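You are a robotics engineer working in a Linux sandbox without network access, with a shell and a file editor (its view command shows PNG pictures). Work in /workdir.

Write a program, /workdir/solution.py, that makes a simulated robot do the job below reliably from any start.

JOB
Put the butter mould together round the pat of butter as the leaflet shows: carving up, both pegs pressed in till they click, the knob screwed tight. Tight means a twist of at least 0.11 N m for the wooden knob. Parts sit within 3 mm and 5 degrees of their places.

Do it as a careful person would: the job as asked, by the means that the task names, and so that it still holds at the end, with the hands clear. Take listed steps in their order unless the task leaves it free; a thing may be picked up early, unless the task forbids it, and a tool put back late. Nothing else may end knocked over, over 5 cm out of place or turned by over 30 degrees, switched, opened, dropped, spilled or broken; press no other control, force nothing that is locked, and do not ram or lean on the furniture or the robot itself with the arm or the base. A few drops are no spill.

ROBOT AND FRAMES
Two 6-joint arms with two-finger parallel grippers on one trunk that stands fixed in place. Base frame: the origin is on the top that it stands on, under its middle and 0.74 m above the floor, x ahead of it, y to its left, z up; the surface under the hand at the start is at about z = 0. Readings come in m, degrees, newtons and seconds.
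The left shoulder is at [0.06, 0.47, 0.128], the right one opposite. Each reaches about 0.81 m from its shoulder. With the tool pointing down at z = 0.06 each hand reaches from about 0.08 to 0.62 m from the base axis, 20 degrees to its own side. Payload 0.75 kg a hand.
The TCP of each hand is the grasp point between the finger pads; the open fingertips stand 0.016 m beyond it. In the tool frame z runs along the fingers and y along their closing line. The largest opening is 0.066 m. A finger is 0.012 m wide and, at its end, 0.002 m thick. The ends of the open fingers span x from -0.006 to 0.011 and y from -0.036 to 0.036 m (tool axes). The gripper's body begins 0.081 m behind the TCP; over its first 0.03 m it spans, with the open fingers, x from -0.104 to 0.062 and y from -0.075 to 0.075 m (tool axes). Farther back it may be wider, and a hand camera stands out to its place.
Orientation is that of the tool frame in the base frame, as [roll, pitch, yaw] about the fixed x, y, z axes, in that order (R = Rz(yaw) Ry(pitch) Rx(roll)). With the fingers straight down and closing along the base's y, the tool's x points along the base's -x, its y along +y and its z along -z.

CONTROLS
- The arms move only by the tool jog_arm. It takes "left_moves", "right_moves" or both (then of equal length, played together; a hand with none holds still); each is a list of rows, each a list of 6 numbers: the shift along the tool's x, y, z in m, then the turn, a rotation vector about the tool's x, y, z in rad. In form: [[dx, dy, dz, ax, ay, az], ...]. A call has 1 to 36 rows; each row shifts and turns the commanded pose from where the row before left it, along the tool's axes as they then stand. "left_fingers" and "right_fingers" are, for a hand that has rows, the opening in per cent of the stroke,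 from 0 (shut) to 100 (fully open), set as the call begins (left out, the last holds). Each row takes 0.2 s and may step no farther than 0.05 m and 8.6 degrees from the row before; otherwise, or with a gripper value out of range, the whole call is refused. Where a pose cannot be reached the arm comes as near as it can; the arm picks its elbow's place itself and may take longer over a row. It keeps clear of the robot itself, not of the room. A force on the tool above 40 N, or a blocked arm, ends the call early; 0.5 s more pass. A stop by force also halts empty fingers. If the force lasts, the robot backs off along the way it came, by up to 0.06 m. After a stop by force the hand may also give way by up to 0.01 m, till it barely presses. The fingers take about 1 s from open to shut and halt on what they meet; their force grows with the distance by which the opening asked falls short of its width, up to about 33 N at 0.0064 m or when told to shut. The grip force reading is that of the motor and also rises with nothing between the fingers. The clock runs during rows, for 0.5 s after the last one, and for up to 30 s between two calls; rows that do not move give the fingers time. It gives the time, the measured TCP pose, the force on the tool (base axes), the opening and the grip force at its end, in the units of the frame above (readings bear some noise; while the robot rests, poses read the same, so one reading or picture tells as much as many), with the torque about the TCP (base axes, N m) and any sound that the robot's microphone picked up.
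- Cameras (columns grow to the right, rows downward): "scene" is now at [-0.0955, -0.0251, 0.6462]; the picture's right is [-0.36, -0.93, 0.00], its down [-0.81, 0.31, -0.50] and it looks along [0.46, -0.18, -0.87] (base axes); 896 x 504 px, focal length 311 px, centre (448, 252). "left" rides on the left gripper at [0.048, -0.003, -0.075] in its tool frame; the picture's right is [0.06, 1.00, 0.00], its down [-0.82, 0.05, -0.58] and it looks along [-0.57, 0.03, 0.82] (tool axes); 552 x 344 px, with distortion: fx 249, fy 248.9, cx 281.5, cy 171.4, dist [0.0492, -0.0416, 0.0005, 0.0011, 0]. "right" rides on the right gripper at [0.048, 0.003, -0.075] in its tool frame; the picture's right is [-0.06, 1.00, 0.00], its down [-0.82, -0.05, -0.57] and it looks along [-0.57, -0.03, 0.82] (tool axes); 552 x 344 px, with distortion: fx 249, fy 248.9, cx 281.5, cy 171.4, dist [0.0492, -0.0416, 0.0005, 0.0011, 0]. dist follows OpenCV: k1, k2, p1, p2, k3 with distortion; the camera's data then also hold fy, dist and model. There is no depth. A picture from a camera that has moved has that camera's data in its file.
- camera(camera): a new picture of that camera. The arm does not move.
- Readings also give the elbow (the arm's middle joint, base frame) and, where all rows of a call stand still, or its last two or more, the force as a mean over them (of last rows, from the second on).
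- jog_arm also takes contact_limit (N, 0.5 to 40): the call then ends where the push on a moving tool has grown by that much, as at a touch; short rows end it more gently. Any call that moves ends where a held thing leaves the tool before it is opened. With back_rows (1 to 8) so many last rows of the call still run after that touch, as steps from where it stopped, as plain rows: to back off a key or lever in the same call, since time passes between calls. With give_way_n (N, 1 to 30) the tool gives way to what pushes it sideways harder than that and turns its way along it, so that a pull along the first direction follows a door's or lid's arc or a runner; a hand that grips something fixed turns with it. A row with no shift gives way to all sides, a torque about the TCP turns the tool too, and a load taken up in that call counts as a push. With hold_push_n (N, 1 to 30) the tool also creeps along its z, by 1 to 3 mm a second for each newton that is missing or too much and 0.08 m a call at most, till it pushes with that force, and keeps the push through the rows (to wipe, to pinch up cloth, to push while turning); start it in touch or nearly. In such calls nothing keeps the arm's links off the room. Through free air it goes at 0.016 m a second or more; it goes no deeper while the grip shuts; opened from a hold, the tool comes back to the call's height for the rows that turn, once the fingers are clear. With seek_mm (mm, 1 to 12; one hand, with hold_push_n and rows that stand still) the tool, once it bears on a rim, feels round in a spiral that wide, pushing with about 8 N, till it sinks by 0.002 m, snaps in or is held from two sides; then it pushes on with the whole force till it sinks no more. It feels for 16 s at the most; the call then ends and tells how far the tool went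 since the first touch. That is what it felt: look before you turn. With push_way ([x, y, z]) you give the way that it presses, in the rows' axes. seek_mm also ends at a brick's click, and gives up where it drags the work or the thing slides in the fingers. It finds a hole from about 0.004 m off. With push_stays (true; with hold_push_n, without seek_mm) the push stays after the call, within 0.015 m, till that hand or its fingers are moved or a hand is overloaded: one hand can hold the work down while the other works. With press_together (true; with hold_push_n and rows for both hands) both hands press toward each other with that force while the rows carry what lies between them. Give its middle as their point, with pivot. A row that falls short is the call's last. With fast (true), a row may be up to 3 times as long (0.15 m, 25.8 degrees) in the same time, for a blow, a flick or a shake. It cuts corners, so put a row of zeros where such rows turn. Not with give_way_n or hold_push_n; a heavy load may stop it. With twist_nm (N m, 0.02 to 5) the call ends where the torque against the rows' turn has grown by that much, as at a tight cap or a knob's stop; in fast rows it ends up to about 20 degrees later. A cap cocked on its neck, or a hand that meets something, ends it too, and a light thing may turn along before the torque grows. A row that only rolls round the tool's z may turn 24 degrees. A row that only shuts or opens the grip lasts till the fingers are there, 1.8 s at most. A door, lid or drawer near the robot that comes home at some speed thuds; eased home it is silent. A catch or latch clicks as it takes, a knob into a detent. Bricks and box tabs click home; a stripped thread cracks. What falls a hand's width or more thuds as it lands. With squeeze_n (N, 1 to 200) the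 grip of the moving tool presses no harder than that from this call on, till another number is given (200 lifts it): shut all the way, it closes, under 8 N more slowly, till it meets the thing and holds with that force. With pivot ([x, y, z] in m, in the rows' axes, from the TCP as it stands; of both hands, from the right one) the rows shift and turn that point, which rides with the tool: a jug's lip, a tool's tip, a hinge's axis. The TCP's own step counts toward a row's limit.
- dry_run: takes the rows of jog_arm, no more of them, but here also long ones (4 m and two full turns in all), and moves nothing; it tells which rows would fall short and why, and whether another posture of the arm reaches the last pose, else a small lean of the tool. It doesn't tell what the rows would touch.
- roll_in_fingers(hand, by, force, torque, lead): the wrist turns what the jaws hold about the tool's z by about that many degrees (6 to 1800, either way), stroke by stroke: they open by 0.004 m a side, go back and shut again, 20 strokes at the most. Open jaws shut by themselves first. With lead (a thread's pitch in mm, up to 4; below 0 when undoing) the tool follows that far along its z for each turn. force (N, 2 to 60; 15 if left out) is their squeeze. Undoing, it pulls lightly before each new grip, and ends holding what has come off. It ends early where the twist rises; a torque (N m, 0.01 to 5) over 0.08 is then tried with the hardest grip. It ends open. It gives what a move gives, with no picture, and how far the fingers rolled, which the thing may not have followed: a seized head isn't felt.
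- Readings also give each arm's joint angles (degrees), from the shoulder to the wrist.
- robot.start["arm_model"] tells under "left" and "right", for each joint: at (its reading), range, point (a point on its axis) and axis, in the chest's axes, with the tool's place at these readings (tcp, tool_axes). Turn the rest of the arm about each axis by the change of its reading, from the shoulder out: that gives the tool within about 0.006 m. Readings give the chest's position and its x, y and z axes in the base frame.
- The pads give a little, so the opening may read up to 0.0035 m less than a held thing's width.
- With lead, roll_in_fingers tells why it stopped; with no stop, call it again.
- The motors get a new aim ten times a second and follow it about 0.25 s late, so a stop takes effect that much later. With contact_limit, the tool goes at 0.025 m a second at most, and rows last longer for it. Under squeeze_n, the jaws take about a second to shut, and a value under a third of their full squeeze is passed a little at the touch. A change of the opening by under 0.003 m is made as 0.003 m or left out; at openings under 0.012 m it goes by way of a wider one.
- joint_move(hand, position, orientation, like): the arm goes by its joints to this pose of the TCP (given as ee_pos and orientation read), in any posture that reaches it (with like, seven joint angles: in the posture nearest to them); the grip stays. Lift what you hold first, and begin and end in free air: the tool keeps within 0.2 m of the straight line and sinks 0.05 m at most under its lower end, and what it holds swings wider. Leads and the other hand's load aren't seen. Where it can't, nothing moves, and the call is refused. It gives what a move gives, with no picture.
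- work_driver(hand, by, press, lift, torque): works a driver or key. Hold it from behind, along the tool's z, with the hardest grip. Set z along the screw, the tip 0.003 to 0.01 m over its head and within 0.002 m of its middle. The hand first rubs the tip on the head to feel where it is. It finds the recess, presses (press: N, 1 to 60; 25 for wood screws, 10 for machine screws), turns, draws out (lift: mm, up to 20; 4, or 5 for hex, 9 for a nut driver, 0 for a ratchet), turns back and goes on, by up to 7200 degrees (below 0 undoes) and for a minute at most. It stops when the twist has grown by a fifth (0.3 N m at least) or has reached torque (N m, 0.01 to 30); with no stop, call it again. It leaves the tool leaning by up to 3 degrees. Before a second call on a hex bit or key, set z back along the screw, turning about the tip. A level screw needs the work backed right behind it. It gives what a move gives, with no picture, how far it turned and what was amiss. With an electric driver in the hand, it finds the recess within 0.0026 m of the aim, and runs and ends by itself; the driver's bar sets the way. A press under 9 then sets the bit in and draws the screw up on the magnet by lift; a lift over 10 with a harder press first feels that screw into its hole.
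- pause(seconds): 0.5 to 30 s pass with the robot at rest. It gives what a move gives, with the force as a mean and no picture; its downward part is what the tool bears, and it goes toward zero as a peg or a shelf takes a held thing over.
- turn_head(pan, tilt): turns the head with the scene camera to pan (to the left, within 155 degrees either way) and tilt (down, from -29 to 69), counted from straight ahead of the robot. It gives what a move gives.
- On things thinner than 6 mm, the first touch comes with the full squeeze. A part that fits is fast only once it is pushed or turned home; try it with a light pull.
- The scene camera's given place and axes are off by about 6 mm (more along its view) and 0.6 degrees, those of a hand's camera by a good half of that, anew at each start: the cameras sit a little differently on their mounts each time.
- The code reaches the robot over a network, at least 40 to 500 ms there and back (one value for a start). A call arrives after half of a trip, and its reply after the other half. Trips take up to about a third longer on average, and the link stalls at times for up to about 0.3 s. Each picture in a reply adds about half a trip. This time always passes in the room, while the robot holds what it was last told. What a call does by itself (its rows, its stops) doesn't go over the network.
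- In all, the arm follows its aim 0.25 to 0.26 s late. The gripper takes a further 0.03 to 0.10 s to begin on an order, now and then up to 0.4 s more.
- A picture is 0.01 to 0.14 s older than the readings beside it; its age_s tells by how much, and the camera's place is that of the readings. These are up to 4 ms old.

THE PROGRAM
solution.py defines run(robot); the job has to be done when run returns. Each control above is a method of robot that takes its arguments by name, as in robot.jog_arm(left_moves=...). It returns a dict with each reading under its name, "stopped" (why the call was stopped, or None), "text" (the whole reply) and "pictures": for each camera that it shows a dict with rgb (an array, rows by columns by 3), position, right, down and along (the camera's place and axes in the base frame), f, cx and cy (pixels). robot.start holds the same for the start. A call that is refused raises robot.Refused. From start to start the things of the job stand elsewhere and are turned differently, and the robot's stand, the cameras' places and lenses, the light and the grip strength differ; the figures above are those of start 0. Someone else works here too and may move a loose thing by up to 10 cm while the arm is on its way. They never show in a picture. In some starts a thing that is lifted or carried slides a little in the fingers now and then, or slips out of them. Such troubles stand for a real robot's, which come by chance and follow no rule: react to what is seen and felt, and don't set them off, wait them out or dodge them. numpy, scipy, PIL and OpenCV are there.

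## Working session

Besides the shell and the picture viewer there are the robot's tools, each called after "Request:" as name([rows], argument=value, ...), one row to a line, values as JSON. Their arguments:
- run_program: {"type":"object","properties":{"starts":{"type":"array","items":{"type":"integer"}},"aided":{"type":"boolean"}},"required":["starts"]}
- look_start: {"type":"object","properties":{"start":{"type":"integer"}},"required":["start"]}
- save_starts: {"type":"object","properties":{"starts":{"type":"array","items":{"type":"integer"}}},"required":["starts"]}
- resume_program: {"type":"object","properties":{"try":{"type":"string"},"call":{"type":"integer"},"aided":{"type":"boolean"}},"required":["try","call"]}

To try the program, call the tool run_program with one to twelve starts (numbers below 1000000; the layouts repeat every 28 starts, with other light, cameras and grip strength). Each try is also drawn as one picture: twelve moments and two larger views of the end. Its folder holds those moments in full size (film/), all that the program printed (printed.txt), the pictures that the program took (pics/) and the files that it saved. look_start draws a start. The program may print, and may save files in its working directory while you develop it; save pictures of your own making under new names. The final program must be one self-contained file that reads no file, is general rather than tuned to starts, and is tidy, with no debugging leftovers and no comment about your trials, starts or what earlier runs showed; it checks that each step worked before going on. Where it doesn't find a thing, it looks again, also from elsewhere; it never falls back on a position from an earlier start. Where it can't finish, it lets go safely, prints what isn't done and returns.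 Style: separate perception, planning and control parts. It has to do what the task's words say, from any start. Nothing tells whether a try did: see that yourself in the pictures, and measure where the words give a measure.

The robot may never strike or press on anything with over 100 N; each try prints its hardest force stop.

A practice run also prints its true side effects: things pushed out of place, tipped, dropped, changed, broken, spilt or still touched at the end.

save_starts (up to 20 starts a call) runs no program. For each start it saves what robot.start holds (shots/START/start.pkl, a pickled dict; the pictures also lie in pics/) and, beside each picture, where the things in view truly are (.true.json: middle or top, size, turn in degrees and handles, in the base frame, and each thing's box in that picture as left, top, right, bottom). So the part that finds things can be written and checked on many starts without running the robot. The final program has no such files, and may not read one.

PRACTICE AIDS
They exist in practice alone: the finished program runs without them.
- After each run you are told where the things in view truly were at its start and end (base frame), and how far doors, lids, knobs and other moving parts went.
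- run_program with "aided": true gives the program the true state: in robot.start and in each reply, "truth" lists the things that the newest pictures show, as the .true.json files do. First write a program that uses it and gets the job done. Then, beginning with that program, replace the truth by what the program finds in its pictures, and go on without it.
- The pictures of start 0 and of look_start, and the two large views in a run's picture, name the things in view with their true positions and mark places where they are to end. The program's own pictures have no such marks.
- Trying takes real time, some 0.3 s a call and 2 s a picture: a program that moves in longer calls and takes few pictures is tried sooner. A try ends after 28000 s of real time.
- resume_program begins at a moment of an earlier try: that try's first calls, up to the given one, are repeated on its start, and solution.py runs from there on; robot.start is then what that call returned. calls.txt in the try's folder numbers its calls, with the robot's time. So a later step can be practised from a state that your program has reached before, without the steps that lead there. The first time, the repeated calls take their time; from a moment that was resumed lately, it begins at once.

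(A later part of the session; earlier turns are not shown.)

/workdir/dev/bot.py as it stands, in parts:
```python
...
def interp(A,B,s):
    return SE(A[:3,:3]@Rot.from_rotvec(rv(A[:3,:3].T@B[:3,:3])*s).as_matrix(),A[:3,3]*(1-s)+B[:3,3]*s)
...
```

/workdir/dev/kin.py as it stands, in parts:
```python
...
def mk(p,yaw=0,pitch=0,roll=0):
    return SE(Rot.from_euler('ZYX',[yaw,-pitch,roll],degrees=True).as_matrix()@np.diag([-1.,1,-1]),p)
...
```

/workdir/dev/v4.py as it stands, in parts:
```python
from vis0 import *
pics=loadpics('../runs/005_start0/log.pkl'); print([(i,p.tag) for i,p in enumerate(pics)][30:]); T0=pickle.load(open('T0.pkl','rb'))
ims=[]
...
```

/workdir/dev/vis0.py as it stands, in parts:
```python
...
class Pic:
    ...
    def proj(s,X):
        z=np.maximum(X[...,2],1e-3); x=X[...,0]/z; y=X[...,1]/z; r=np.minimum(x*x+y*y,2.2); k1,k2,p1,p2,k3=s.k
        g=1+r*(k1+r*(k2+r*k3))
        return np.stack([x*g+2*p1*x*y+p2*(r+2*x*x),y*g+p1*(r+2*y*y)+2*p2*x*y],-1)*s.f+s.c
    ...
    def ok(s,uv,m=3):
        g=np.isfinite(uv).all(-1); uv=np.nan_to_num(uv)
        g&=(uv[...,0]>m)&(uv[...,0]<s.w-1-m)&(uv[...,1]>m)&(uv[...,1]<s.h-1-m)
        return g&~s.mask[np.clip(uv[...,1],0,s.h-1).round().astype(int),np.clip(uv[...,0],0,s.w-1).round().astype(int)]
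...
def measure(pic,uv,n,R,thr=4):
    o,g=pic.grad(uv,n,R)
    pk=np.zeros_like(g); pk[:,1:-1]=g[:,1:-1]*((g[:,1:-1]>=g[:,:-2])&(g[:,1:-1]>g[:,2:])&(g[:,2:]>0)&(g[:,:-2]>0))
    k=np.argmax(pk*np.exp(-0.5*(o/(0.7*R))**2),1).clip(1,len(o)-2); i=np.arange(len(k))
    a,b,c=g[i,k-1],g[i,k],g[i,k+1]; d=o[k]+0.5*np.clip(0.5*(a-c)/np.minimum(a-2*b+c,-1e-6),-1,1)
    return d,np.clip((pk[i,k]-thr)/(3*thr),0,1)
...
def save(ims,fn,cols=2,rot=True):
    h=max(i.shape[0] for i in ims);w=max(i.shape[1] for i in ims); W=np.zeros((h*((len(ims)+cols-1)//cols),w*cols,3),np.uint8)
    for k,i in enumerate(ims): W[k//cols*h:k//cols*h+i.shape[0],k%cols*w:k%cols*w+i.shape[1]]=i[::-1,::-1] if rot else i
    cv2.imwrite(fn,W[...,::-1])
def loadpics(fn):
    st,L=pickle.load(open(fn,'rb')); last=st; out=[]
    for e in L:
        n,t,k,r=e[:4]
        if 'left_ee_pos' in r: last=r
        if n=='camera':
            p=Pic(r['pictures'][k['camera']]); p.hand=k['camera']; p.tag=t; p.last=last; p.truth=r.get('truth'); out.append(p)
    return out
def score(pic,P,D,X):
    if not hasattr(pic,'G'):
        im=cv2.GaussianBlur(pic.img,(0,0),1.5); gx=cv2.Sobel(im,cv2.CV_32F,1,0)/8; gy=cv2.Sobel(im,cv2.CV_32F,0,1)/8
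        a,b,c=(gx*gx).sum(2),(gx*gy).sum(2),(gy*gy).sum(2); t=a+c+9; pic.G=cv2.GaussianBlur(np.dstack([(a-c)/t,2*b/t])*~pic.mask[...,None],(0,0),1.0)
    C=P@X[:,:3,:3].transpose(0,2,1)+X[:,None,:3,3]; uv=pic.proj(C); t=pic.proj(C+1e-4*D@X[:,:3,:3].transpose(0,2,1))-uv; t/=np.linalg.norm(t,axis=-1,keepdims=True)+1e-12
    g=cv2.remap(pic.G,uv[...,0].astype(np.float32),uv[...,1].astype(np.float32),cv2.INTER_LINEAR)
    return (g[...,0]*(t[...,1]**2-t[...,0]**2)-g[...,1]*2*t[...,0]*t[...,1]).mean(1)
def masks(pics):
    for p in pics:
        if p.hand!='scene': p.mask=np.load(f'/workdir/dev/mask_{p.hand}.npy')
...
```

View /tmp/a.png

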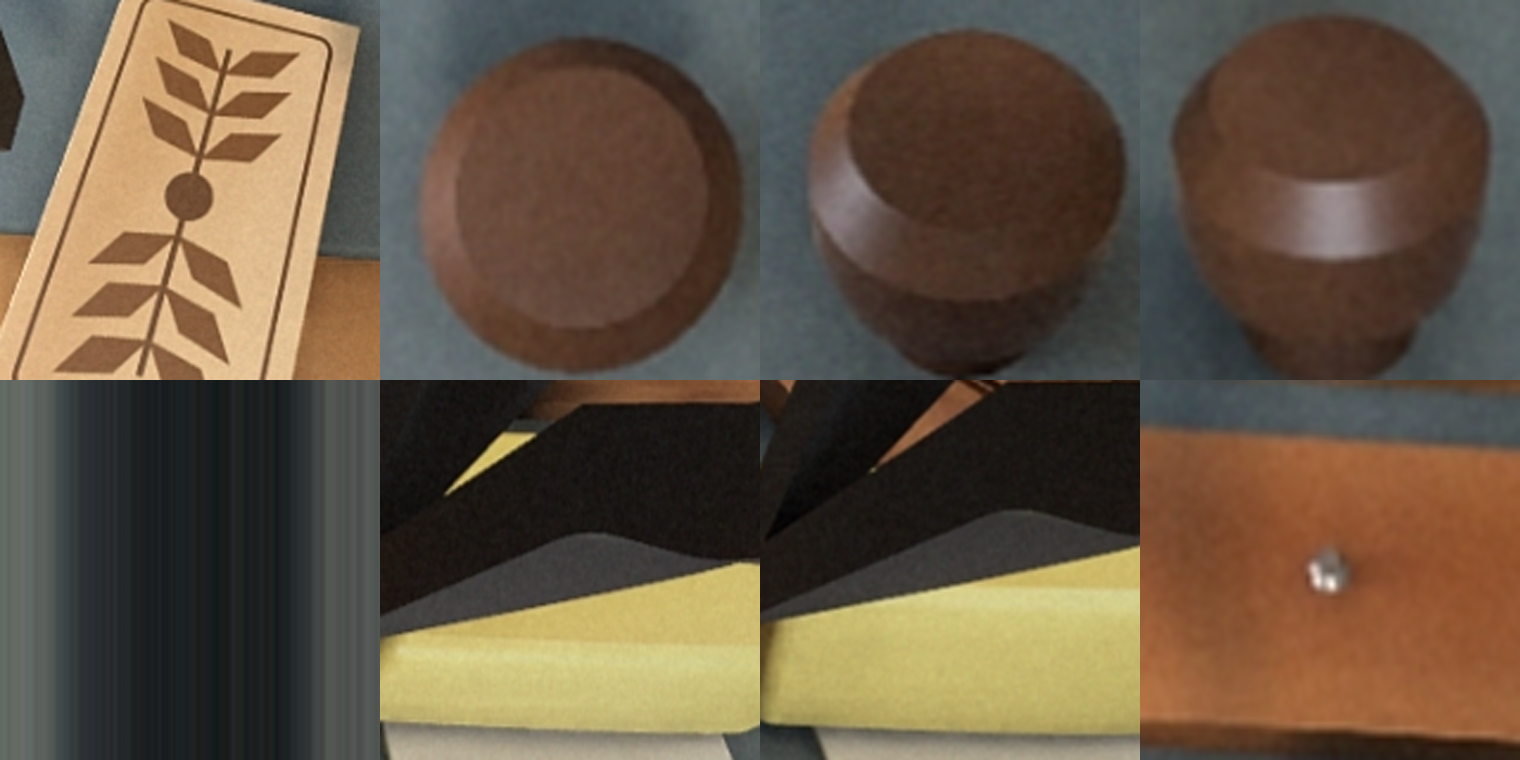

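```bash
mkdir -p /workdir/src; cd /workdir/src; cat > a_geometry.py <<'E'
"""Assembles the butter mould with two arms, as its leaflet shows.

The file has five parts: geometry, the models of the things, perception,
planning, and control. Poses are 4 x 4 matrices in the base frame, in metres.
"""
import itertools

import cv2
import numpy as np
from scipy.optimize import least_squares
from scipy.spatial import cKDTree
from scipy.spatial.transform import Rotation

# ======================================================================
# Geometry
# ======================================================================

MM = 1e-3
DEG = np.pi / 180
EYE = np.eye(3)
X, Y, Z = EYE


class Trouble(Exception):
    """A step that did not work out."""


def turn(vector):
    return Rotation.from_rotvec(vector).as_matrix()


def turn_vector(rotation):
    return Rotation.from_matrix(rotation).as_rotvec()


def frame(rotation=EYE, position=(0, 0, 0)):
    pose = np.eye(4)
    pose[:3, :3], pose[:3, 3] = rotation, position
    return pose


def at(x, y, z, yaw=0):
    """A level pose, from millimetres and degrees."""
    return frame(turn(Z * yaw * DEG), np.array([x, y, z]) * MM)


def inverse(pose):
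    return frame(pose[:3, :3].T, -pose[:3, :3].T @ pose[:3, 3])


def carry(pose, points):
    """Points of a frame as its parent sees them; poses may come in a stack."""
    return points @ np.swapaxes(pose[..., :3, :3], -1, -2) + pose[..., None, :3, 3]


def nudged(pose, change):
    """The pose shifted and turned about its own origin, along its parent's axes."""
    return frame(turn(change[3:]) @ pose[:3, :3], pose[:3, 3] + change[:3])


def shifted(pose, shift):
    return frame(pose[:3, :3], pose[:3, 3] + shift)


def difference(pose, other):
    """The change by which `nudged` takes `other` to `pose`."""
    return np.r_[pose[:3, 3] - other[:3, 3], turn_vector(pose[:3, :3] @ other[:3, :3].T)]


def apart(pose, other):
    change = difference(pose, other)
    return np.linalg.norm(change[:3]), np.linalg.norm(change[3:])


def unit(vectors):
    return vectors / (np.linalg.norm(vectors, axis=-1, keepdims=True) + 1e-12)


def span(reach, step):
    count = int(round(reach / step))
    return np.arange(-count, count + 1) * step


def spread(shift, tilt):
    """Six standard deviations from millimetres and degrees, one or three of each."""
    return np.r_[np.broadcast_to(shift, 3) * MM, np.broadcast_to(tilt, 3) * DEG]


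def box(x0, x1, y0, y1, z0, z1):
    """Lower and upper corner of a box, from millimetres."""
    return np.sort(np.array([[x0, y0, z0], [x1, y1, z1]], float), axis=0) * MM


def box_distance(points, boxes):
    """Signed distance from each point to the nearest of the boxes."""
    excess = np.abs(points[..., None, :] - boxes.mean(1)) - (boxes[:, 1] - boxes[:, 0]) / 2
    outside = np.sqrt((np.maximum(excess, 0) ** 2).sum(-1))
    return (outside + np.minimum(excess.max(-1), 0)).min(-1)


def box_points(bounds, step):
    """Points that cover the faces of a box."""
    axes = [np.linspace(low, high, 1 + int(np.ceil((high - low) / step))) for low, high in bounds.T]
    points = np.array(list(itertools.product(*axes)))
    return points[(np.isclose(points, bounds[0]) | np.isclose(points, bounds[1])).any(1)]


def behind(points, eye, boxes):
    """Which points the boxes hide from the eye."""
    ray = eye - points
    ray[np.abs(ray) < 1e-12] = 1e-12
    first = (boxes[:, 0] + 0.05 * MM - points[:, None]) / ray[:, None]
    second = (boxes[:, 1] - 0.05 * MM - points[:, None]) / ray[:, None]
    enter, leave = np.minimum(first, second).max(2), np.maximum(first, second).min(2)
    return ((leave > np.maximum(enter, 0)) & (enter < 1)).any(1)


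class Kinematics:
    """One arm's chain of six joints; the angles carry the right arm's signs."""

    UPPER_ARM = np.array([0.05955, 0, 0.3])
    FOREARM, HAND = 0.3, 0.1998
    BEND = np.arctan2(UPPER_ARM[0], UPPER_ARM[2])
    LOW = np.array([-100, -100, 22, -150, 8, -170]) * DEG
    HIGH = np.array([100, 68, 170, 150, 123, 170]) * DEG

    def __init__(self, shoulder):
        self.shoulder = np.array(shoulder, float)

    @staticmethod
    def about_z(angle):
        c, s = np.cos(angle), np.sin(angle)
        return np.array([[c, -s, 0], [s, c, 0], [0, 0, 1]])

    @staticmethod
    def about_y(angle):
        c, s = np.cos(angle), np.sin(angle)
        return np.array([[c, 0, s], [0, 1, 0], [-s, 0, c]])

    def chain(self, q):
        """The elbow's place, the wrist's place and the tool's pose."""
        upper = self.about_z(q[0]) @ self.about_y(q[1])
        fore = upper @ self.about_y(q[2])
        tool = fore @ self.about_z(q[3]) @ self.about_y(q[4]) @ self.about_z(q[5])
        elbow = self.shoulder + upper @ self.UPPER_ARM
        wrist = elbow + fore[:, 2] * self.FOREARM
        return elbow, wrist, frame(tool, wrist + tool[:, 2] * self.HAND)

    def forward(self, q):
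        return self.chain(q)[2]

    def solve(self, pose):
        """Joint angles for the pose, elbow up; the arm is straight where it is out of reach."""
        wrist = pose[:3, 3] - pose[:3, 2] * self.HAND - self.shoulder
        upper, fore = np.linalg.norm(self.UPPER_ARM), self.FOREARM
        bend = np.arccos(np.clip((wrist @ wrist - upper ** 2 - fore ** 2) / (2 * upper * fore), -1, 1))
        waist = np.arctan2(wrist[1], wrist[0])
        shoulder = (np.arctan2(np.hypot(wrist[0], wrist[1]), wrist[2]) - self.BEND
                    - np.arctan2(fore * np.sin(bend), upper + fore * np.cos(bend)))
        elbow = bend + self.BEND
        rest = (self.about_z(waist) @ self.about_y(shoulder + elbow)).T @ pose[:3, :3]
        return np.array([waist, shoulder, elbow, np.arctan2(rest[1, 2], rest[0, 2]),
                         np.arccos(np.clip(rest[2, 2], -1, 1)), np.arctan2(rest[2, 1], -rest[2, 0])])

    def within_limits(self, q):
        return bool(np.all(q > self.LOW) and np.all(q < self.HIGH))

E
cat > b_models.py <<'E'

# ======================================================================
# Models of the things (millimetres; a part's origin is the middle of its top)
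# ======================================================================


class Shape:
    """A solid of boxes less boxes, or a turned profile, with the edges that pictures show."""

    def __init__(self, add=(), cut=(), circles=(), lines=(), profile=None, rounding=0):
        self.rounding = rounding * MM
        self.profile = None if profile is None else np.array(profile, float) * MM
        segments = [np.array(line, float) * MM for line in lines]
        circles = [np.array(circle, float) * MM for circle in circles]
        if profile is None:
            self.boxes, edges = self.carve(add, cut)
            segments += [edge - np.sign(edge - self.boxes[0].mean(0)) * self.rounding for edge in edges]
        else:
            pairs = zip(profile, profile[1:])
            self.boxes = np.array([box(-r, r, -r, r, z0, z1) for (r0, z0), (r1, z1) in pairs
                                   for r in [0.42 * (r0 + r1)] if z0 != z1])
            circles += [np.array([0, 0, z, r]) for r, z in self.profile]
        pieces = [self.along_line(*segment) for segment in segments]
        pieces += [self.along_circle(*circle) for circle in circles]
        self.points, self.tangents, self.edge = self.joined(pieces)
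        self.bounds = np.array([self.boxes[:, 0].min(0), self.boxes[:, 1].max(0)])
        self.skin = np.concatenate([box_points(b, 8 * MM) for b in self.boxes])

    @staticmethod
    def carve(add, cut):
        """Boxes that fill the solid, and its edges."""
        corners = np.array(list(add) + list(cut))
        grid = [np.unique(corners[:, :, axis].round(7)) for axis in range(3)]
        middles = np.stack(np.meshgrid(*[(g[1:] + g[:-1]) / 2 for g in grid], indexing="ij"), -1)
        full = np.zeros(middles.shape[:3], bool)
        for boxes, value in ((add, True), (cut, False)):
            for low, high in boxes:
                full[np.all((middles > low) & (middles < high), -1)] = value
        edges = []
        for axis in range(3):
            i, j = [other for other in range(3) if other != axis]
            cells = np.pad(full, 1).astype(int).transpose(i, j, axis)
            sharp = (cells[1:, 1:] + cells[:-1, 1:] + cells[1:, :-1] + cells[:-1, :-1]) % 2
            for a, b in zip(*np.nonzero(sharp.any(2))):
                for ends in np.nonzero(np.diff(sharp[a, b]))[0].reshape(-1, 2):
                    edge = np.zeros((2, 3))
                    edge[:, i], edge[:, j], edge[:, axis] = grid[i][a], grid[j][b], grid[axis][ends]
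                    edges.append(edge)
        boxes, left = [], full.copy()
        while left.any():
            low = np.array(np.unravel_index(np.argmax(left), left.shape))
            high = low + 1
            for axis, step in enumerate(np.eye(3, dtype=int)):
                while high[axis] < full.shape[axis] and full[tuple(map(slice, low, high + step))].all():
                    high = high + step
                while low[axis] > 0 and full[tuple(map(slice, low - step, high))].all():
                    low = low - step
            left[tuple(map(slice, low, high))] = False
            boxes.append([[grid[axis][corner[axis]] for axis in range(3)] for corner in (low, high)])
        return np.array(boxes), edges

    @staticmethod
    def along_line(start, end):
        length = np.linalg.norm(end - start)
        count = int(np.clip(length / (1.5 * MM), 1, 45))
        margin = min(0.5, 0.7 * MM / length)
        share = margin + (1 - 2 * margin) * (np.arange(count) + 0.5) / count
        return start + (end - start) * share[:, None], np.tile(unit(end - start), (count, 1))

    @staticmethod
    def along_circle(x, y, z, radius):
        angle = np.linspace(0, 2 * np.pi, int(np.clip(radius * 4 / MM, 12, 40)), endpoint=False)
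        cos, sin, zero = np.cos(angle), np.sin(angle), 0 * angle
        return [x, y, z] + radius * np.c_[cos, sin, zero], np.c_[-sin, cos, zero]

    @staticmethod
    def joined(pieces):
        edge = np.concatenate([[k] * len(points) for k, (points, _) in enumerate(pieces)])
        return np.concatenate([p for p, _ in pieces]), np.concatenate([t for _, t in pieces]), edge

    def outline(self, eye):
        """The edge points that the shape itself leaves in sight, their tangents and edge numbers."""
        points, tangents, edge = self.points, self.tangents, self.edge
        if self.profile is not None:
            points, tangents, edge, seen = self.turned_outline(eye)
        elif self.rounding:
            outward = np.sign(points - self.bounds.mean(0)) * (1 - np.abs(tangents))
            normal = unit(np.cross(tangents, eye - points))
            normal *= np.sign((normal * outward).sum(1))[:, None]
            points, seen = points + normal * self.rounding, (normal * outward > -1e-6).all(1)
        else:
            seen = ~behind(points, eye, self.boxes)
        return points[seen], tangents[seen], edge[seen]

    def turned_outline(self, eye):
        points, tangents, edge = self.points, self.tangents, self.edge
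        bearing, distance = np.arctan2(eye[1], eye[0]), np.hypot(eye[0], eye[1]) + 1e-9
        for (r0, z0), (r1, z1) in zip(self.profile, self.profile[1:]):
            cos = (r0 + (r1 - r0) / (z1 - z0 - 1e-9) * (eye[2] - z0)) / distance
            for angle in bearing + np.arccos(cos) * np.array([1, -1]) if abs(cos) < 1 else ():
                out = np.array([np.cos(angle), np.sin(angle), 0])
                more, along = self.along_line(out * r0 + Z * z0, out * r1 + Z * z1)
                points, tangents = np.r_[points, more], np.r_[tangents, along]
                edge = np.r_[edge, [edge[-1] + 1] * len(more)]
        steps = np.geomspace(0.5 * MM, 0.11, 40)[:, None, None]
        probe = points + unit(eye - points) * steps
        radius = np.interp(-probe[..., 2], -self.profile[:, 1], self.profile[:, 0], left=0, right=0)
        return points, tangents, edge, ~(np.hypot(probe[..., 0], probe[..., 1]) < radius - 0.03 * MM).any(0)


def both_ends(*boxes):
    return [b for one in boxes for b in (one, np.sort(one * [-1, 1, 1], axis=0))]


def both_sides(*boxes):
    return [b for one in boxes for b in (one, np.sort(one * [1, -1, 1], axis=0))]


BOARD_TOP = 12 * MM
SHAPES = {
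    "base": Shape([box(-105, 105, -60, 60, -20, 0)],
                  [box(-49.9, 49.9, -29.9, 29.9, -3, 1)] + both_sides(box(-30.4, 30.4, 31.6, 40.4, -12, 1)),
                  circles=[(73, 0, 0, 4.3), (-73, 0, 0, 4.3)]),
    "block": Shape([box(-49.5, 49.5, -29.5, 29.5, -12, 0)], circles=[(0, 0, 0, 5.2)]),
    "butter": Shape([box(-47, 47, -27, 27, -40, 0)], rounding=3),
    "side": Shape([box(-90, 90, -6, 6, -62, 0), box(-30, 30, -4, 4, -73, -62)],
                  both_ends(box(49.6, 58.6, 1, 7, -63, 1), box(64.6, 81.5, -7, 7, -8, 1))),
    "end": Shape([box(-4, 4, -34.5, 34.5, -62, 0)]),
    "yoke": Shape([box(-8, 8, -53, 53, -34, 0)], [box(-9, 9, -43, 43, -35, -14)], circles=[(0, 0, 0, 4.6)]),
    "peg": Shape(profile=[(5, 0), (9, -4), (9, -15.5), (4, -20), (4, -96.5)]),
    "plate": Shape([box(-49, 49, -29, 29, -12, 0)]),
    "knob": Shape(profile=[(11.5, 0), (16, -7), (14, -16), (9, -24), (9, -32)]),
    "board": Shape([box(-155, 155, -420, 420, -12, 0), box(31, 119, -280, -190, 0, 14),
                    box(-127, -43, -223, -147, 0, 16), box(69, 101, -50, 50, 0, 34.5)]),
}
E
cd /workdir/dev; cat > t6.py <<'E'
# knob profile, butter rounding, racks
exec(open('../src/a_geometry.py').read()); exec(open('../src/b_models.py').read())
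import vis0, pickle, sys
pics=vis0.loadpics('../runs/005_start0/log.pkl'); vis0.masks(pics); T0=pickle.load(open('T0.pkl','rb'))
def run(mk,par,W,ids,sc=4,w=45):
    ps=[pics[i] for i in ids]; Xs=[inverse(T0[i])@W for i in ids]; par=np.array(par,float)
    def cloud(par,Xc):
        P,D,E=mk(par).outline(inverse(Xc)[:3,3]); return carry(Xc,P),D@Xc[:3,:3].T
    for k,p in enumerate(ps):
        P,D,E=mk(par).outline(inverse(Xs[k])[:3,3]); c=np.array([shifted(Xs[k],[a,b,z]) for a in span(.012,.0007) for b in span(.012,.0007) for z in span(.008,.004)])
        Xs[k]=c[np.argmax(vis0.score(p,P,D,c))]
    for R in (6,5,4,3,3,2,2):
        obs=[]
        for p,Xc in zip(ps,Xs):
            p.img=p.lin if R<4 else p.img
            C,D=cloud(par,Xc); uv=p.proj(C); t=unit(p.proj(C+1e-4*D)-uv); n=np.c_[-t[:,1],t[:,0]]; g=p.ok(uv)
            d,wt=vis0.measure(p,uv[g],n[g],R,1 if R<4 else 3); obs.append((uv[g]+n[g]*d[:,None],n[g],wt))
        def res(x):
            out=[]
            for k,(p,(tg,n,wt)) in enumerate(zip(ps,obs)):
                e=x[len(par)+6*k:][:6]; Xc=nudged(Xs[k],e*1e-3); C,D=cloud(x[:len(par)],Xc); uv=p.proj(C); t=unit(p.proj(C+1e-4*D)-uv); nn=np.c_[-t[:,1],t[:,0]]
                dd=np.linalg.norm(tg[:,None]-uv[None],axis=2)+20*(1-np.abs(n@nn.T)); j=dd.argmin(1)
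                out.append(wt*((uv[j]-tg)*nn[j]).sum(1)*np.sign((nn[j]*n).sum(1))); out.append(difference(Xc,inverse(T0[ids[k]])@W)/spread(10,.3))
            return np.concatenate(out+[(x[:len(par)]-par)/2])
        s=least_squares(res,np.r_[par,np.zeros(6*len(ps))]+1e-3,loss='cauchy',f_scale=R/6,diff_step=None,max_nfev=12)
        par=s.x[:len(par)]; Xs=[nudged(Xc,s.x[len(par)+6*k:][:6]*1e-3) for k,Xc in enumerate(Xs)]
        print(R,par.round(2),np.median(np.abs(s.fun)).round(3))
    ims=[]
    for p,Xc in zip(ps,Xs):
        C,D=cloud(par,Xc); uv=p.proj(C); c=uv.mean(0); im=cv2.resize(cv2.getRectSubPix(p.rgb,(2*w,2*w),tuple(c)),None,fx=sc,fy=sc,interpolation=cv2.INTER_CUBIC)
        for u in (uv-c+w)*sc-.5: cv2.circle(im,(int(round(u[0])),int(round(u[1]))),1,(0,255,255),-1)
        ims.append(im)
    return ims
ims=run(lambda v:Shape(profile=[(v[0],0),(16,-v[1]),(v[2],-v[3]),(v[4],-v[5]),(v[6],-32)]),[11.5,7,14,16,9,24,9],at(401,306,44),[34,35,36])
ims+=run(lambda v:Shape([box(-47,47,-27,27,-v[1],0)],rounding=v[0]),[3,40],at(385,116,54,1),[40,41],2,90)
vis0.save(ims,'/tmp/a.png',5)
E
python t6.py
```

```text
6 [12.02  5.19 14.87 18.24 10.85 23.99  9.66] 0.152
5 [12.01  5.16 14.95 18.05 10.87 23.51  9.69] 0.143
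4 [12.    5.13 14.97 18.   10.87 23.49  9.67] 0.136
3 [11.98  5.05 15.08 17.7  10.4  23.09  9.72] 0.133
3 [11.98  5.05 15.1  17.7  10.4  23.09  9.73] 0.126
2 [11.98  5.05 15.11 17.71 10.4  23.09  9.73] 0.123
2 [11.98  5.05 15.11 17.71 10.4  23.09  9.73] 0.118
6 [ 4.12 40.  ] 0.177
5 [ 4.14 40.  ] 0.126
4 [ 4.16 40.  ] 0.123
3 [ 4.23 40.  ] 0.142
3 [ 4.24 40.  ] 0.126
2 [ 4.25 40.  ] 0.115
2 [ 4.26 40.  ] 0.119
```

View /tmp/a.png

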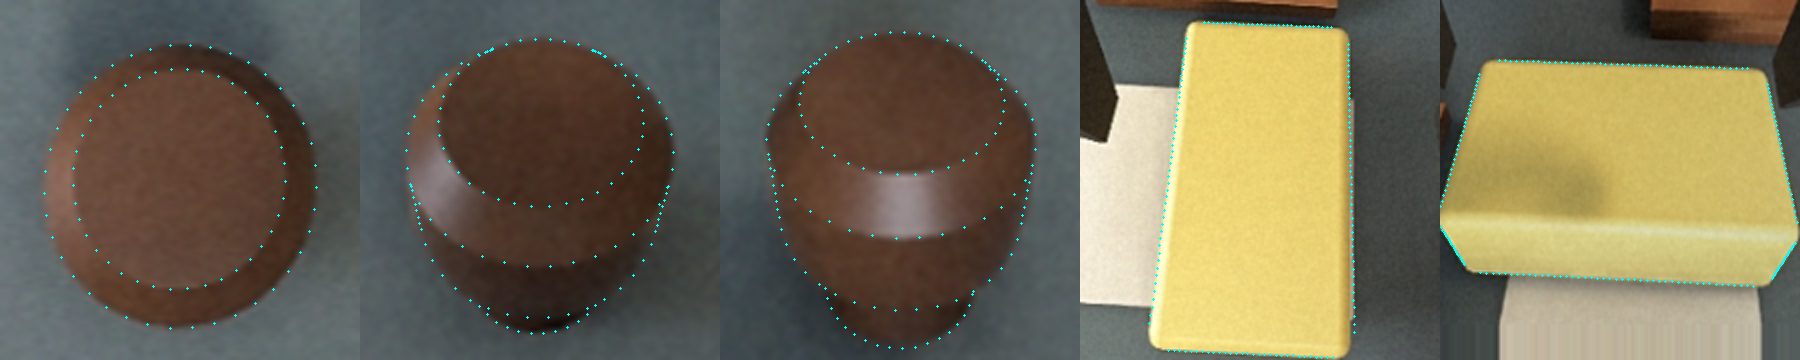

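```bash
cd /workdir/src; sed -i 's/rounding=3)/rounding=4.2)/; s/\[(11.5, 0), (16, -7), (14, -16), (9, -24), (9, -32)\]/[(12, 0), (16, -5), (15.1, -17.7), (10.2, -23), (9.8, -32)]/' b_models.py
cd ../dev; cat > c1.py <<'E'
exec(open('../src/a_geometry.py').read()); exec(open('../src/b_models.py').read())
import vis0, pickle, glob, collections
np.set_printoptions(precision=2,suppress=True,linewidth=170)
S=collections.defaultdict(list)
for f in sorted(glob.glob('../runs/0[01][09]_*/log.pkl')):
    p=vis0.loadpics(f)[0]; L=np.log(cv2.GaussianBlur((p.rgb/255.)**2.2,(0,0),.8)+.002)
    def col(P):
        uv=p.proj(carry(inverse(p.T),np.array(P))).round().astype(int); return L[uv[:,1],uv[:,0]]
    g=col([[x,y,.012] for x in np.arange(.25,.45,.005) for y in np.arange(-.3,.3,.005)]); b=g[:,2]-g[:,0]; g=g[b>np.percentile(b,70)]; ref=np.median(g,0)
    ft=lambda c:np.c_[c[:,0]-c[:,1],c[:,2]-c[:,1],c[:,1]]
    print(f[8:19],ft(ref[None]))
    S['table'].append(np.median(ft(col([[.13,y,0] for y in np.arange(-.3,.3,.005)])-ref),0))
    for t in p.truth:
        if t['name'] in('work board','butter mould leaflet'): continue
        c=np.array(t['centre']); c[2]=t['foot_top_z'][1]-(.008 if 'plate' in t['name'] else 0)
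        v=ft(col([c+[a,b,0] for a in span(.012,.002) for b in span(.012,.002)])-ref)
        if 'yoke' in t['name'] or 'knob' in t['name']: v=v[np.argsort(v[:,2]-v[:,0])[:25]]
        if 'block' in t['name'] or 'board' in t['name'] or 'peg' in t['name']: v=v[np.argsort(-v[:,2]-v[:,0])[:40]]
        S[t['name']].append(np.median(v,0))
for k,v in S.items(): print(k,np.median(v,0),np.std(v,0))
E
python c1.py
```

```text
009_start28 [[-0.36  0.25 -2.29]]
010_start30 [[-0.13  0.02 -2.  ]]
010_start37 [[-0.35  0.27 -2.2 ]]
010_start38 [[-0.35  0.15 -2.05]]
010_start39 [[-0.41  0.33 -2.34]]
010_start41 [[-0.08 -0.01 -2.44]]
010_start43 [[-0.36  0.14 -2.36]]
010_start45 [[-0.19  0.   -2.38]]
010_start46 [[-0.26  0.13 -2.19]]
010_start48 [[-0.35  0.17 -2.15]]
010_start50 [[-0.35  0.22 -2.09]]
010_start51 [[-0.36  0.27 -2.3 ]]
010_start52 [[-0.36  0.17 -2.33]]
table [ 0.95 -1.12  0.96] [0.08 0.02 0.24]
butter mould base [ 1.34 -1.19 -0.21] [0.02 0.02 0.23]
carved print block [ 0.67 -0.65  1.42] [0.03 0.06 0.15]
butter pat [ 0.52 -1.44  1.71] [0.02 0.04 0.19]
grooved side board [ 0.75 -0.81  0.96] [0.09 0.12 0.24]
end board [ 0.67 -0.69  1.17] [0.04 0.06 0.15]
clamp yoke [ 1.14 -0.76 -1.48] [0.08 0.14 0.49]
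press plate [ 1.37 -1.12 -0.22] [0.03 0.03 0.17]
locking peg [ 0.7  -0.74  1.09] [0.14 0.19 0.38]
wooden knob [ 1.03 -0.59 -1.31] [0.06 0.08 0.57]
```

```bash
cd /workdir/src; cat >> b_models.py <<'E'

# Log red over green, log blue over green and log green, each against the work board's.
RED_WOOD, PALE_WOOD, DARK_WOOD = (1.35, -1.16, -0.3), (0.69, -0.69, 1.1), (1.1, -0.7, -1.4)
COLOURS = {"base": RED_WOOD, "plate": RED_WOOD, "butter": (0.52, -1.44, 1.5), "yoke": DARK_WOOD,
           "knob": DARK_WOOD, "block": PALE_WOOD, "side": PALE_WOOD, "end": PALE_WOOD, "peg": PALE_WOOD}

# Where the racks hold their parts, in the work board's frame.
RACKED = {"side": [at(43, -235, 76, -90), at(107, -235, 76, -90)],
          "end": [at(-85, -161, 62, -90), at(-85, -209, 62, -90)],
          "peg": [at(85, 28, 96.5), at(85, -28, 96.5)]}

# The ways in which a loose part may lie.
ON_X_FACE, ON_Y_FACE = turn(Y * 90 * DEG), turn(X * 90 * DEG)
LYING = {"yoke": [EYE, ON_X_FACE], "side": [ON_Y_FACE, ON_Y_FACE.T], "end": [ON_X_FACE], "peg": [ON_X_FACE]}

# The edges of a finger that its camera sees, from the finger's inner face.
FINGER_TIP, FINGER_HEEL = np.array([9.13, 0.23, 17.19]) * MM, np.array([-0.82, -0.25, 15.99]) * MM
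FINGER_INNER, FINGER_OUTER = np.array([-21.35, 5.53, -40]) * MM, np.array([15.18, 15.58, -15]) * MM


def on_finger(points, side, opening):
    return points * [1, side, 1] + Y * side * opening / 2


def finger_shape(opening):
    lines = [(FINGER_TIP, FINGER_HEEL), (FINGER_HEEL, FINGER_INNER), (FINGER_TIP, FINGER_OUTER)]
    return Shape([box(-1, 1, -1, 1, -301, -300)],
                 lines=[on_finger(np.array(line), side, opening) / MM for line in lines for side in (1, -1)])
E
cat > c_perception.py <<'E'

# ======================================================================
# Perception
# ======================================================================


class Picture:
    """A camera's picture together with the camera's pose."""

    def __init__(self, data):
        self.rgb = np.asarray(data["rgb"])
        self.focal = np.array([data["f"], data.get("fy") or data["f"]])
        self.centre = np.array([data["cx"], data["cy"]])
        self.distortion = np.zeros(5) if data.get("dist") is None else np.array(data["dist"], float)
        left, _, right = np.linalg.svd(np.array([data["right"], data["down"], data["along"]]).T)
        self.pose = frame(left @ right, data["position"])
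        self.light = cv2.GaussianBlur((self.rgb.astype(np.float32) / 255) ** 2.2, (0, 0), 0.6)
        self.clear = np.zeros(self.rgb.shape[:2], np.uint8)
        self.clear[3:-3, 3:-3] = 1
        self.fields = {}

    def pixels(self, points):
        local = (points - self.pose[:3, 3]) @ self.pose[:3, :3]
        depth = np.maximum(local[..., 2], MM)
        x, y = local[..., 0] / depth, local[..., 1] / depth
        r2 = np.minimum(x * x + y * y, 2.2)
        k1, k2, p1, p2, k3 = self.distortion
        gain = 1 + r2 * (k1 + r2 * (k2 + r2 * k3))
        return np.stack([x * gain + 2 * p1 * x * y + p2 * (r2 + 2 * x * x),
                         y * gain + p1 * (r2 + 2 * y * y) + 2 * p2 * x * y], -1) * self.focal + self.centre

    @staticmethod
    def sample(image, pixels, how=cv2.INTER_LINEAR):
        flat = np.clip(pixels, -9, 9999).reshape(-1, 1, 2).astype(np.float32)
        rows = [cv2.remap(image, flat[k:k + 32000], None, how) for k in range(0, len(flat), 32000)]
        values = np.concatenate(rows) if rows else np.zeros((0,) + image.shape[2:])
        return values.reshape(pixels.shape[:-1] + image.shape[2:])

    def shows(self, pixels):
        return self.sample(self.clear, pixels, cv2.INTER_NEAREST) > 0

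    def mask_fingers(self, tool, opening):
        share = np.linspace(0, 1, 8)[:, None]
        outer = FINGER_TIP + (FINGER_OUTER - FINGER_TIP) * share
        inner = FINGER_HEEL + (FINGER_INNER - FINGER_HEEL) * 1.15 * share
        rim = np.r_[inner[::-1], outer, FINGER_OUTER + Y * 0.07 * share]
        hidden = np.zeros_like(self.clear)
        for side in (1, -1):
            polygon = self.pixels(carry(tool, on_finger(rim, side, opening)))
            polygon = np.r_[polygon, [[polygon[-1, 0], 2 * len(hidden)]]]
            cv2.fillPoly(hidden, [polygon.round().astype(np.int32)], 1)
        self.clear &= 1 - cv2.dilate(hidden, np.ones((7, 7), np.uint8))

    def edge_field(self, blur):
        """Each pixel's edge direction as a doubled angle, shorter where the edge is faint."""
        if blur not in self.fields:
            smooth = cv2.GaussianBlur(self.rgb.astype(np.float32), (0, 0), blur)
            gx, gy = cv2.Sobel(smooth, cv2.CV_32F, 1, 0) / 8, cv2.Sobel(smooth, cv2.CV_32F, 0, 1) / 8
            xx, xy, yy = (gx * gx).sum(2), (gx * gy).sum(2), (gy * gy).sum(2)
            field = np.dstack([xx - yy, 2 * xy]) / (xx + yy + 30 / blur ** 2)[..., None]
            self.fields[blur] = cv2.GaussianBlur(field * self.clear[..., None], (0, 0), 0.6 * blur)
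        return self.fields[blur]

    def find_edges(self, pixels, normals, reach):
        """How far along its normal each pixel's edge lies, and how sure that is (0 to 1)."""
        offsets = span(reach + 1, 0.5)
        along = normals[:, None, None, ::-1] * [-1, 1] * np.array([-1.2, 0, 1.2])[:, None]
        line = pixels[:, None] + offsets[:, None] * normals[:, None]
        light = np.maximum(self.sample(self.light, line[:, :, None] + along, cv2.INTER_CUBIC).mean(2), 0)
        slope = np.linalg.norm(light[:, 2:] - light[:, :-2], axis=2)
        shade = 255 * light ** (1 / 2.2)
        contrast = np.linalg.norm(shade[:, 3:-1] - shade[:, 1:-3], axis=2)
        before, middle, after = slope[:, :-2], slope[:, 1:-1], slope[:, 2:]
        contrast *= (middle >= before) & (middle > after) & self.shows(line[:, 2:-2])
        offsets = offsets[2:-2]
        best = np.arange(len(pixels)), np.argmax(np.sqrt(contrast) * np.exp(-(offsets / reach) ** 2), 1)
        curve = np.minimum(before[best] - 2 * middle[best] + after[best], -1e-9)
        fine = 0.5 * np.clip(0.5 * (before[best] - after[best]) / curve, -1, 1)
        return offsets[best[1]] + fine, np.clip((contrast[best] - 3) / 8, 0, 1)

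    def projected_edges(self, pose, points, tangents):
        """Pixels and unit normals of edge points; poses may come in a stack."""
        pixels = self.pixels(carry(pose, points))
        along = unit(self.pixels(carry(pose, points + 0.1 * MM * tangents)) - pixels)
        return pixels, along[..., ::-1] * [-1, 1]


def edges_in_sight(picture, shape, pose, others=(), gap=0.0):
    """The shape's edge points and tangents that the picture should show.

    With `gap`, edges that run closer to each other than so many pixels are left out.
    """
    eye = picture.pose[:3, 3]
    points, tangents, edge = shape.outline(carry(inverse(pose), eye[None])[0])
    placed = carry(pose, points)
    pixels, normals = picture.projected_edges(pose, points, tangents)
    keep = picture.shows(pixels) & (np.abs((unit(placed - eye) * (tangents @ pose[:3, :3].T)).sum(1)) < 0.97)
    for other, other_pose in others:
        back = inverse(other_pose)
        keep[keep] = ~behind(carry(back, placed[keep]), carry(back, eye[None])[0], other.boxes)
    points, tangents, edge, pixels, normals = (a[keep] for a in (points, tangents, edge, pixels, normals))
    keep = np.ones(len(points), bool)
    if gap and len(points):
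        a, b = cKDTree(pixels).query_pairs(gap + 3, output_type="ndarray").T
        across = np.abs(((pixels[a] - pixels[b]) * normals[a]).sum(1))
        close = (edge[a] != edge[b]) & (np.abs((normals[a] * normals[b]).sum(1)) > 0.9)
        close &= (across < gap) & (across > 0.3)
        keep[a[close]] = keep[b[close]] = False
    return points[keep], tangents[keep]


def thinned(arrays, most):
    pick = np.linspace(0, len(arrays[0]) - 1, min(most, len(arrays[0]))).astype(int)
    return [array[pick] for array in arrays]


def edge_agreement(picture, points, tangents, poses, blur):
    """For each pose, how well the picture's edges run along the given ones (-1 to 1)."""
    scores = []
    for first in range(0, len(poses), 1000):
        pixels, normals = picture.projected_edges(poses[first:first + 1000], points, tangents)
        field = picture.sample(picture.edge_field(blur), pixels)
        nx, ny = normals[..., 0], normals[..., 1]
        scores.append((field[..., 0] * (nx * nx - ny * ny) + 2 * field[..., 1] * nx * ny).mean(1))
    return np.concatenate(scores)


def pose_grid(pose, shifts, turns=((0, 0, 0),)):
    """The pose under every combination of the shifts (three lists) and the turns."""
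    shifts = np.array(list(itertools.product(*shifts)))
    poses = np.tile(pose, (len(turns), len(shifts), 1, 1))
    poses[..., :3, :3] = (turn(np.array(turns, float)) @ pose[:3, :3])[:, None]
    poses[..., :3, 3] += shifts
    return poses.reshape(-1, 4, 4)


class Fit:
    """A pose that fits a picture, the share of its edges found there, and its covariance."""

    def __init__(self, pose, quality=0.0, count=0, covariance=None):
        self.pose, self.quality, self.count, self.covariance = pose, quality, count, covariance


def fit_edges(picture, shape, pose, sigma, others=(), axes=EYE, expected=None, reaches=(5, 3, 2, 1.5)):
    """Moves the pose till the shape's edges lie on the picture's.

    `sigma` tells how far, along and about `axes`, the pose may lie from `expected`.
    """
    expected = pose if expected is None else expected
    whiten = np.kron(np.eye(2), axes.T) / sigma[:, None]
    for reach in reaches:
        points, tangents = edges_in_sight(picture, shape, pose, others, gap=2.2 if reach <= 3 else 0)
        if len(points) < 12:
            return Fit(pose)
        pixels, normals = picture.projected_edges(pose, points, tangents)
        offset, sure = picture.find_edges(pixels, normals, reach)
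        targets = pixels + normals * offset[:, None]
        for _ in range(4):
            trials = np.array([pose] + [nudged(pose, 1e-6 * step) for step in np.eye(6)])
            misses = ((picture.pixels(carry(trials, points)) - targets) * normals).sum(-1)
            miss, slope = misses[0], (misses[1:] - misses[0]).T / 1e-6
            weight = sure / (1 + (miss / (0.2 * reach)) ** 2) / (0.4 * reach) ** 2
            information = slope.T @ (slope * weight[:, None]) + whiten.T @ whiten
            pull = slope.T @ (weight * miss) + whiten.T @ whiten @ difference(pose, expected)
            pose = nudged(pose, -np.linalg.solve(information, pull))
    quality = np.mean(sure * np.exp(-0.5 * (miss / 0.6) ** 2))
    return Fit(pose, quality, len(points), np.linalg.inv(information))


def best_fit(picture, shape, poses, sigma, others=(), axes=EYE, blur=1.5, tries=3):
    """Fits the shape, beginning from the most promising of the poses."""
    points, tangents = thinned(edges_in_sight(picture, shape, poses[len(poses) // 2], others), 160)
    best = Fit(poses[len(poses) // 2])
    if len(points) < 12:
        return best
    scores = edge_agreement(picture, points, tangents, poses, blur)
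    probes = picture.pixels(carry(poses, thinned([points], 5)[0]))
    for _ in range(tries):
        top = np.argmax(scores)
        fit = fit_edges(picture, shape, poses[top], sigma, others, axes)
        best = max(best, fit, key=lambda f: f.quality)
        scores[np.linalg.norm(probes - probes[top], axis=-1).mean(1) < 3 * blur] = -1
        if best.quality > 0.8 or scores.max() < 0:
            break
    return best


def ground_height(points, board):
    local = carry(inverse(board), points)
    return BOARD_TOP * np.all(np.abs(local[..., :2]) < SHAPES["board"].bounds[1, :2], -1)


def resting(shape, pose, board):
    """The pose in which the shape comes to rest there: flat, or leaning on the board's edge."""
    middle = carry(pose, shape.bounds.mean(0)[None])[0]
    points = carry(pose, shape.skin)
    points = points[points[:, 2] < middle[2]]
    arm = points - middle
    lift, roll, pitch = linprog([1, 0, 0], -np.c_[np.ones(len(arm)), arm[:, 1], -arm[:, 0]],
                                points[:, 2] - ground_height(points, board),
                                bounds=[(None, None), (-0.3, 0.3), (-0.3, 0.3)]).x
    tilt = turn([roll, pitch, 0])
    return frame(tilt @ pose[:3, :3], middle + Z * lift + tilt @ (pose[:3, 3] - middle))


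def rests_near(shape, pose, board):
    """The resting poses that a slightly wrong idea of the board's edge leaves open."""
    found = []
    for shift in ((0, 0, 0), (0.012, 0.012, 0), (-0.012, -0.012, 0)):
        rest = resting(shape, pose, shifted(board, shift))
        if all(apart(rest, other)[0] > 4 * MM or apart(rest, other)[1] > 4 * DEG for other in found):
            found.append(rest)
    return found


class Survey:
    """Finds the work board and the loose parts in a picture of the scene camera."""

    def __init__(self, picture):
        self.picture = picture
        logs = np.log(picture.light + 0.002)
        patch = np.array(list(itertools.product(span(0.1, 0.005) + 0.35, span(0.3, 0.005), [BOARD_TOP])))
        seen = picture.sample(logs, picture.pixels(patch))
        blue = seen[:, 2] - seen[:, 0]
        logs -= np.median(seen[blue >= np.percentile(blue, 70)], 0)
        self.tones = np.dstack([logs[..., 0] - logs[..., 1], logs[..., 2] - logs[..., 1], logs[..., 1]])

    def likeness(self, colour):
        return np.exp(-0.5 * (((self.tones - colour) / [0.2, 0.22, 0.8]) ** 2).sum(2)).astype(np.float32)

    def board(self):
        poses = pose_grid(at(350, 0, 12), (span(0.1, 0.005), span(0.2, 0.005), [0]),
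                          Z * span(6 * DEG, 1 * DEG)[:, None])
        return best_fit(self.picture, SHAPES["board"], poses, spread([20, 20, 10], [1, 1, 5]))

    def candidates(self, kind, board, others):
        """The likeliest level poses of a kind of part, by colour and edges."""
        picture, shape = self.picture, SHAPES[kind]
        likeness = self.likeness(COLOURS[kind])
        places = np.array(list(itertools.product(span(0.3, 0.004) + 0.35, span(0.6, 0.004), [0])))
        places[:, 2] = ground_height(places, board)
        for other, pose in others:
            if other is not SHAPES["board"]:
                places = places[box_distance(carry(inverse(pose), places + Z * 6 * MM), other.boxes) > 0]
        found = []
        for lying in LYING.get(kind, [EYE]):
            inside = (shape.skin + 0.25 * (shape.boxes.mean(1)[0] - shape.skin)) @ lying.T
            corners = shape.bounds @ lying.T
            origin = -np.r_[corners.mean(0)[:2], corners[:, 2].min()]
            tops = picture.pixels(places + Z * np.ptp(corners[:, 2]))
            spots = places[picture.sample(cv2.GaussianBlur(likeness, (0, 0), 4), tops) > 0.12]
            tiles = np.unique(np.floor(spots[:, :2] / 0.12), axis=0, return_inverse=True)[1].ravel()
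            whole_turn = 360 if shape is SHAPES["side"] or lying is not EYE else 180
            yaws = [0] if shape.profile is not None and lying is EYE else np.arange(0, whole_turn, 6)
            for tile, yaw in itertools.product(np.unique(tiles), yaws):
                level = at(0, 0, 0, yaw) @ frame(lying, origin)
                poses = np.tile(level, (np.sum(tiles == tile), 1, 1))
                poses[:, :3, 3] += spots[tiles == tile]
                edges = thinned(edges_in_sight(picture, shape, poses[len(poses) // 2]), 70)
                if len(edges[0]) > 12:
                    within = picture.pixels(carry(poses, thinned([inside @ lying], 30)[0]))
                    scores = (edge_agreement(picture, *edges, poses, 1.2)
                              + 0.5 * picture.sample(likeness, within).mean(1))
                    found += [(scores[k], poses[k]) for k in np.argsort(-scores)[:2]]
        return [pose for _, pose in sorted(found, key=lambda item: -item[0])]

    def find(self, kind, board, others):
        """The best fit of a kind of part anywhere but in the places of the other things."""
        shape, best, tried = SHAPES[kind], (0, None), []
        likeness = self.likeness(COLOURS[kind])
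        for pose in self.candidates(kind, board, others):
            if len(tried) == 8:
                break
            if any(apart(pose, other)[0] < 0.01 and apart(pose, other)[1] < 15 * DEG for other in tried):
                continue
            tried.append(pose)
            for rest in rests_near(shape, pose, board):
                fit = fit_edges(self.picture, shape, rest, spread([10, 10, 2], [2, 2, 8]), others,
                                reaches=(4, 3, 2, 1.5))
                edges = edges_in_sight(self.picture, shape, fit.pose, others)
                if len(edges[0]) > 12:
                    inside = carry(fit.pose, shape.skin + 0.25 * (shape.boxes.mean(1)[0] - shape.skin))
                    score = (edge_agreement(self.picture, *edges, fit.pose[None], 0.8)[0]
                             + 0.5 * self.picture.sample(likeness, self.picture.pixels(inside)).mean())
                    best = max(best, (score, fit.pose), key=lambda item: item[0])
        return Fit(best[1], best[0])
E
sed -i 's/from scipy.optimize import least_squares/from scipy.optimize import least_squares, linprog/' a_geometry.py
cd ../dev; cat > load.py <<'E'
import glob as _g, pickle, sys, time, os
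for _f in sorted(_g.glob('/workdir/src/[a-z]_*.py')): exec(compile(open(_f).read(),_f,'exec'))
np.set_printoptions(precision=2,suppress=True,linewidth=190)
KIND={'butter mould base':'base','carved print block':'block','butter pat':'butter','grooved side board':'side','end board':'end','clamp yoke':'yoke','press plate':'plate','locking peg':'peg','wooden knob':'knob','work board':'board'}
def overlay(p,items,sc=2,crop=None,gamma=1):
    im=cv2.resize((255*(p.rgb/255.)**gamma).astype(np.uint8),None,fx=sc,fy=sc,interpolation=cv2.INTER_CUBIC)
    for k,(sh,T) in enumerate(items):
        P,D=edges_in_sight(p,sh,T,[it for j,it in enumerate(items) if j!=k])
        for u in (p.pixels(carry(T,P))+.5)*sc-.5: cv2.circle(im,(int(round(u[0])),int(round(u[1]))),1 if sc>2 else 0,(0,255,255),-1)
    return im if crop is None else im[int(crop[1]*sc):int(crop[3]*sc),int(crop[0]*sc):int(crop[2]*sc)]
def sheet(ims,fn='/tmp/a.png',cols=2,rot=False):
    h=max(i.shape[0] for i in ims);w=max(i.shape[1] for i in ims); W=np.zeros((h*((len(ims)+cols-1)//cols),w*cols,3),np.uint8)
    for k,i in enumerate(ims): W[k//cols*h:k//cols*h+i.shape[0],k%cols*w:k%cols*w+i.shape[1]]=i[::-1,::-1] if rot else i
    cv2.imwrite(fn,W[...,::-1])
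E
cat > s1.py <<'E'
exec(open('load.py').read())
ims=[]
for f in sorted(_g.glob('../runs/0[01][09]_*/log.pkl')):
    st,L=pickle.load(open(f,'rb')); r=L[-1][3]; p=Picture(r['pictures']['scene']); t0=time.time()
    sv=Survey(p); b=sv.board(); tb=[t for t in r['truth'] if t['name']=='work board'][0]
    level=frame(turn(Z*np.arctan2(b.pose[1,0],b.pose[0,0])),np.r_[b.pose[:2,3],BOARD_TOP]); p.pose=level@inverse(b.pose)@p.pose; board=level
    off=board[:2,3]-tb['centre'][:2]
    s=f'{f[17:19]} b{b.quality:.2f} {off*1000} '
    others=[(SHAPES['board'],board)]+[(SHAPES[k],board@T) for k in RACKED for T in RACKED[k]]
    for k in ('base','butter','plate','block','yoke','yoke','knob'):
        fit=sv.find(k,board,others); others.append((SHAPES[k],fit.pose))
        c=carry(fit.pose,SHAPES[k].bounds.mean(0)[None])[0]; t=min([t for t in r['truth'] if KIND.get(t['name'])==k],key=lambda t:np.linalg.norm(c-t['centre']))
        tilt=np.degrees(np.arccos(fit.pose[2,2])); ax=fit.pose[:3,1]; dy=(np.degrees(np.arctan2(ax[1],ax[0]))-90-t['yaw']+90)%180-90
        s+=f"| {k[:4]} {fit.quality:.2f} {np.linalg.norm(c[:2]-off-t['centre'][:2])*1000:.0f}mm {dy*(k!='knob'):.0f} {tilt:.0f}/{t['tilt']}"
    print(s,f'{time.time()-t0:.0f}s'); ims.append(overlay(p,others,2,(200,130,700,340)))
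sheet(ims[:4])
E
python s1.py
```

```text
Traceback (most recent call last):
  File "/workdir/dev/s1.py", line 5, in <module>
    sv=Survey(p); b=sv.board(); tb=[t for t in r['truth'] if t['name']=='work board'][0]
                                   ~~~~~~~~~~~~~~~~~~~~~~~~~~~~~~~~~~~~~~~~~~~~~~~~~~^^^
IndexError: list index out of range
```

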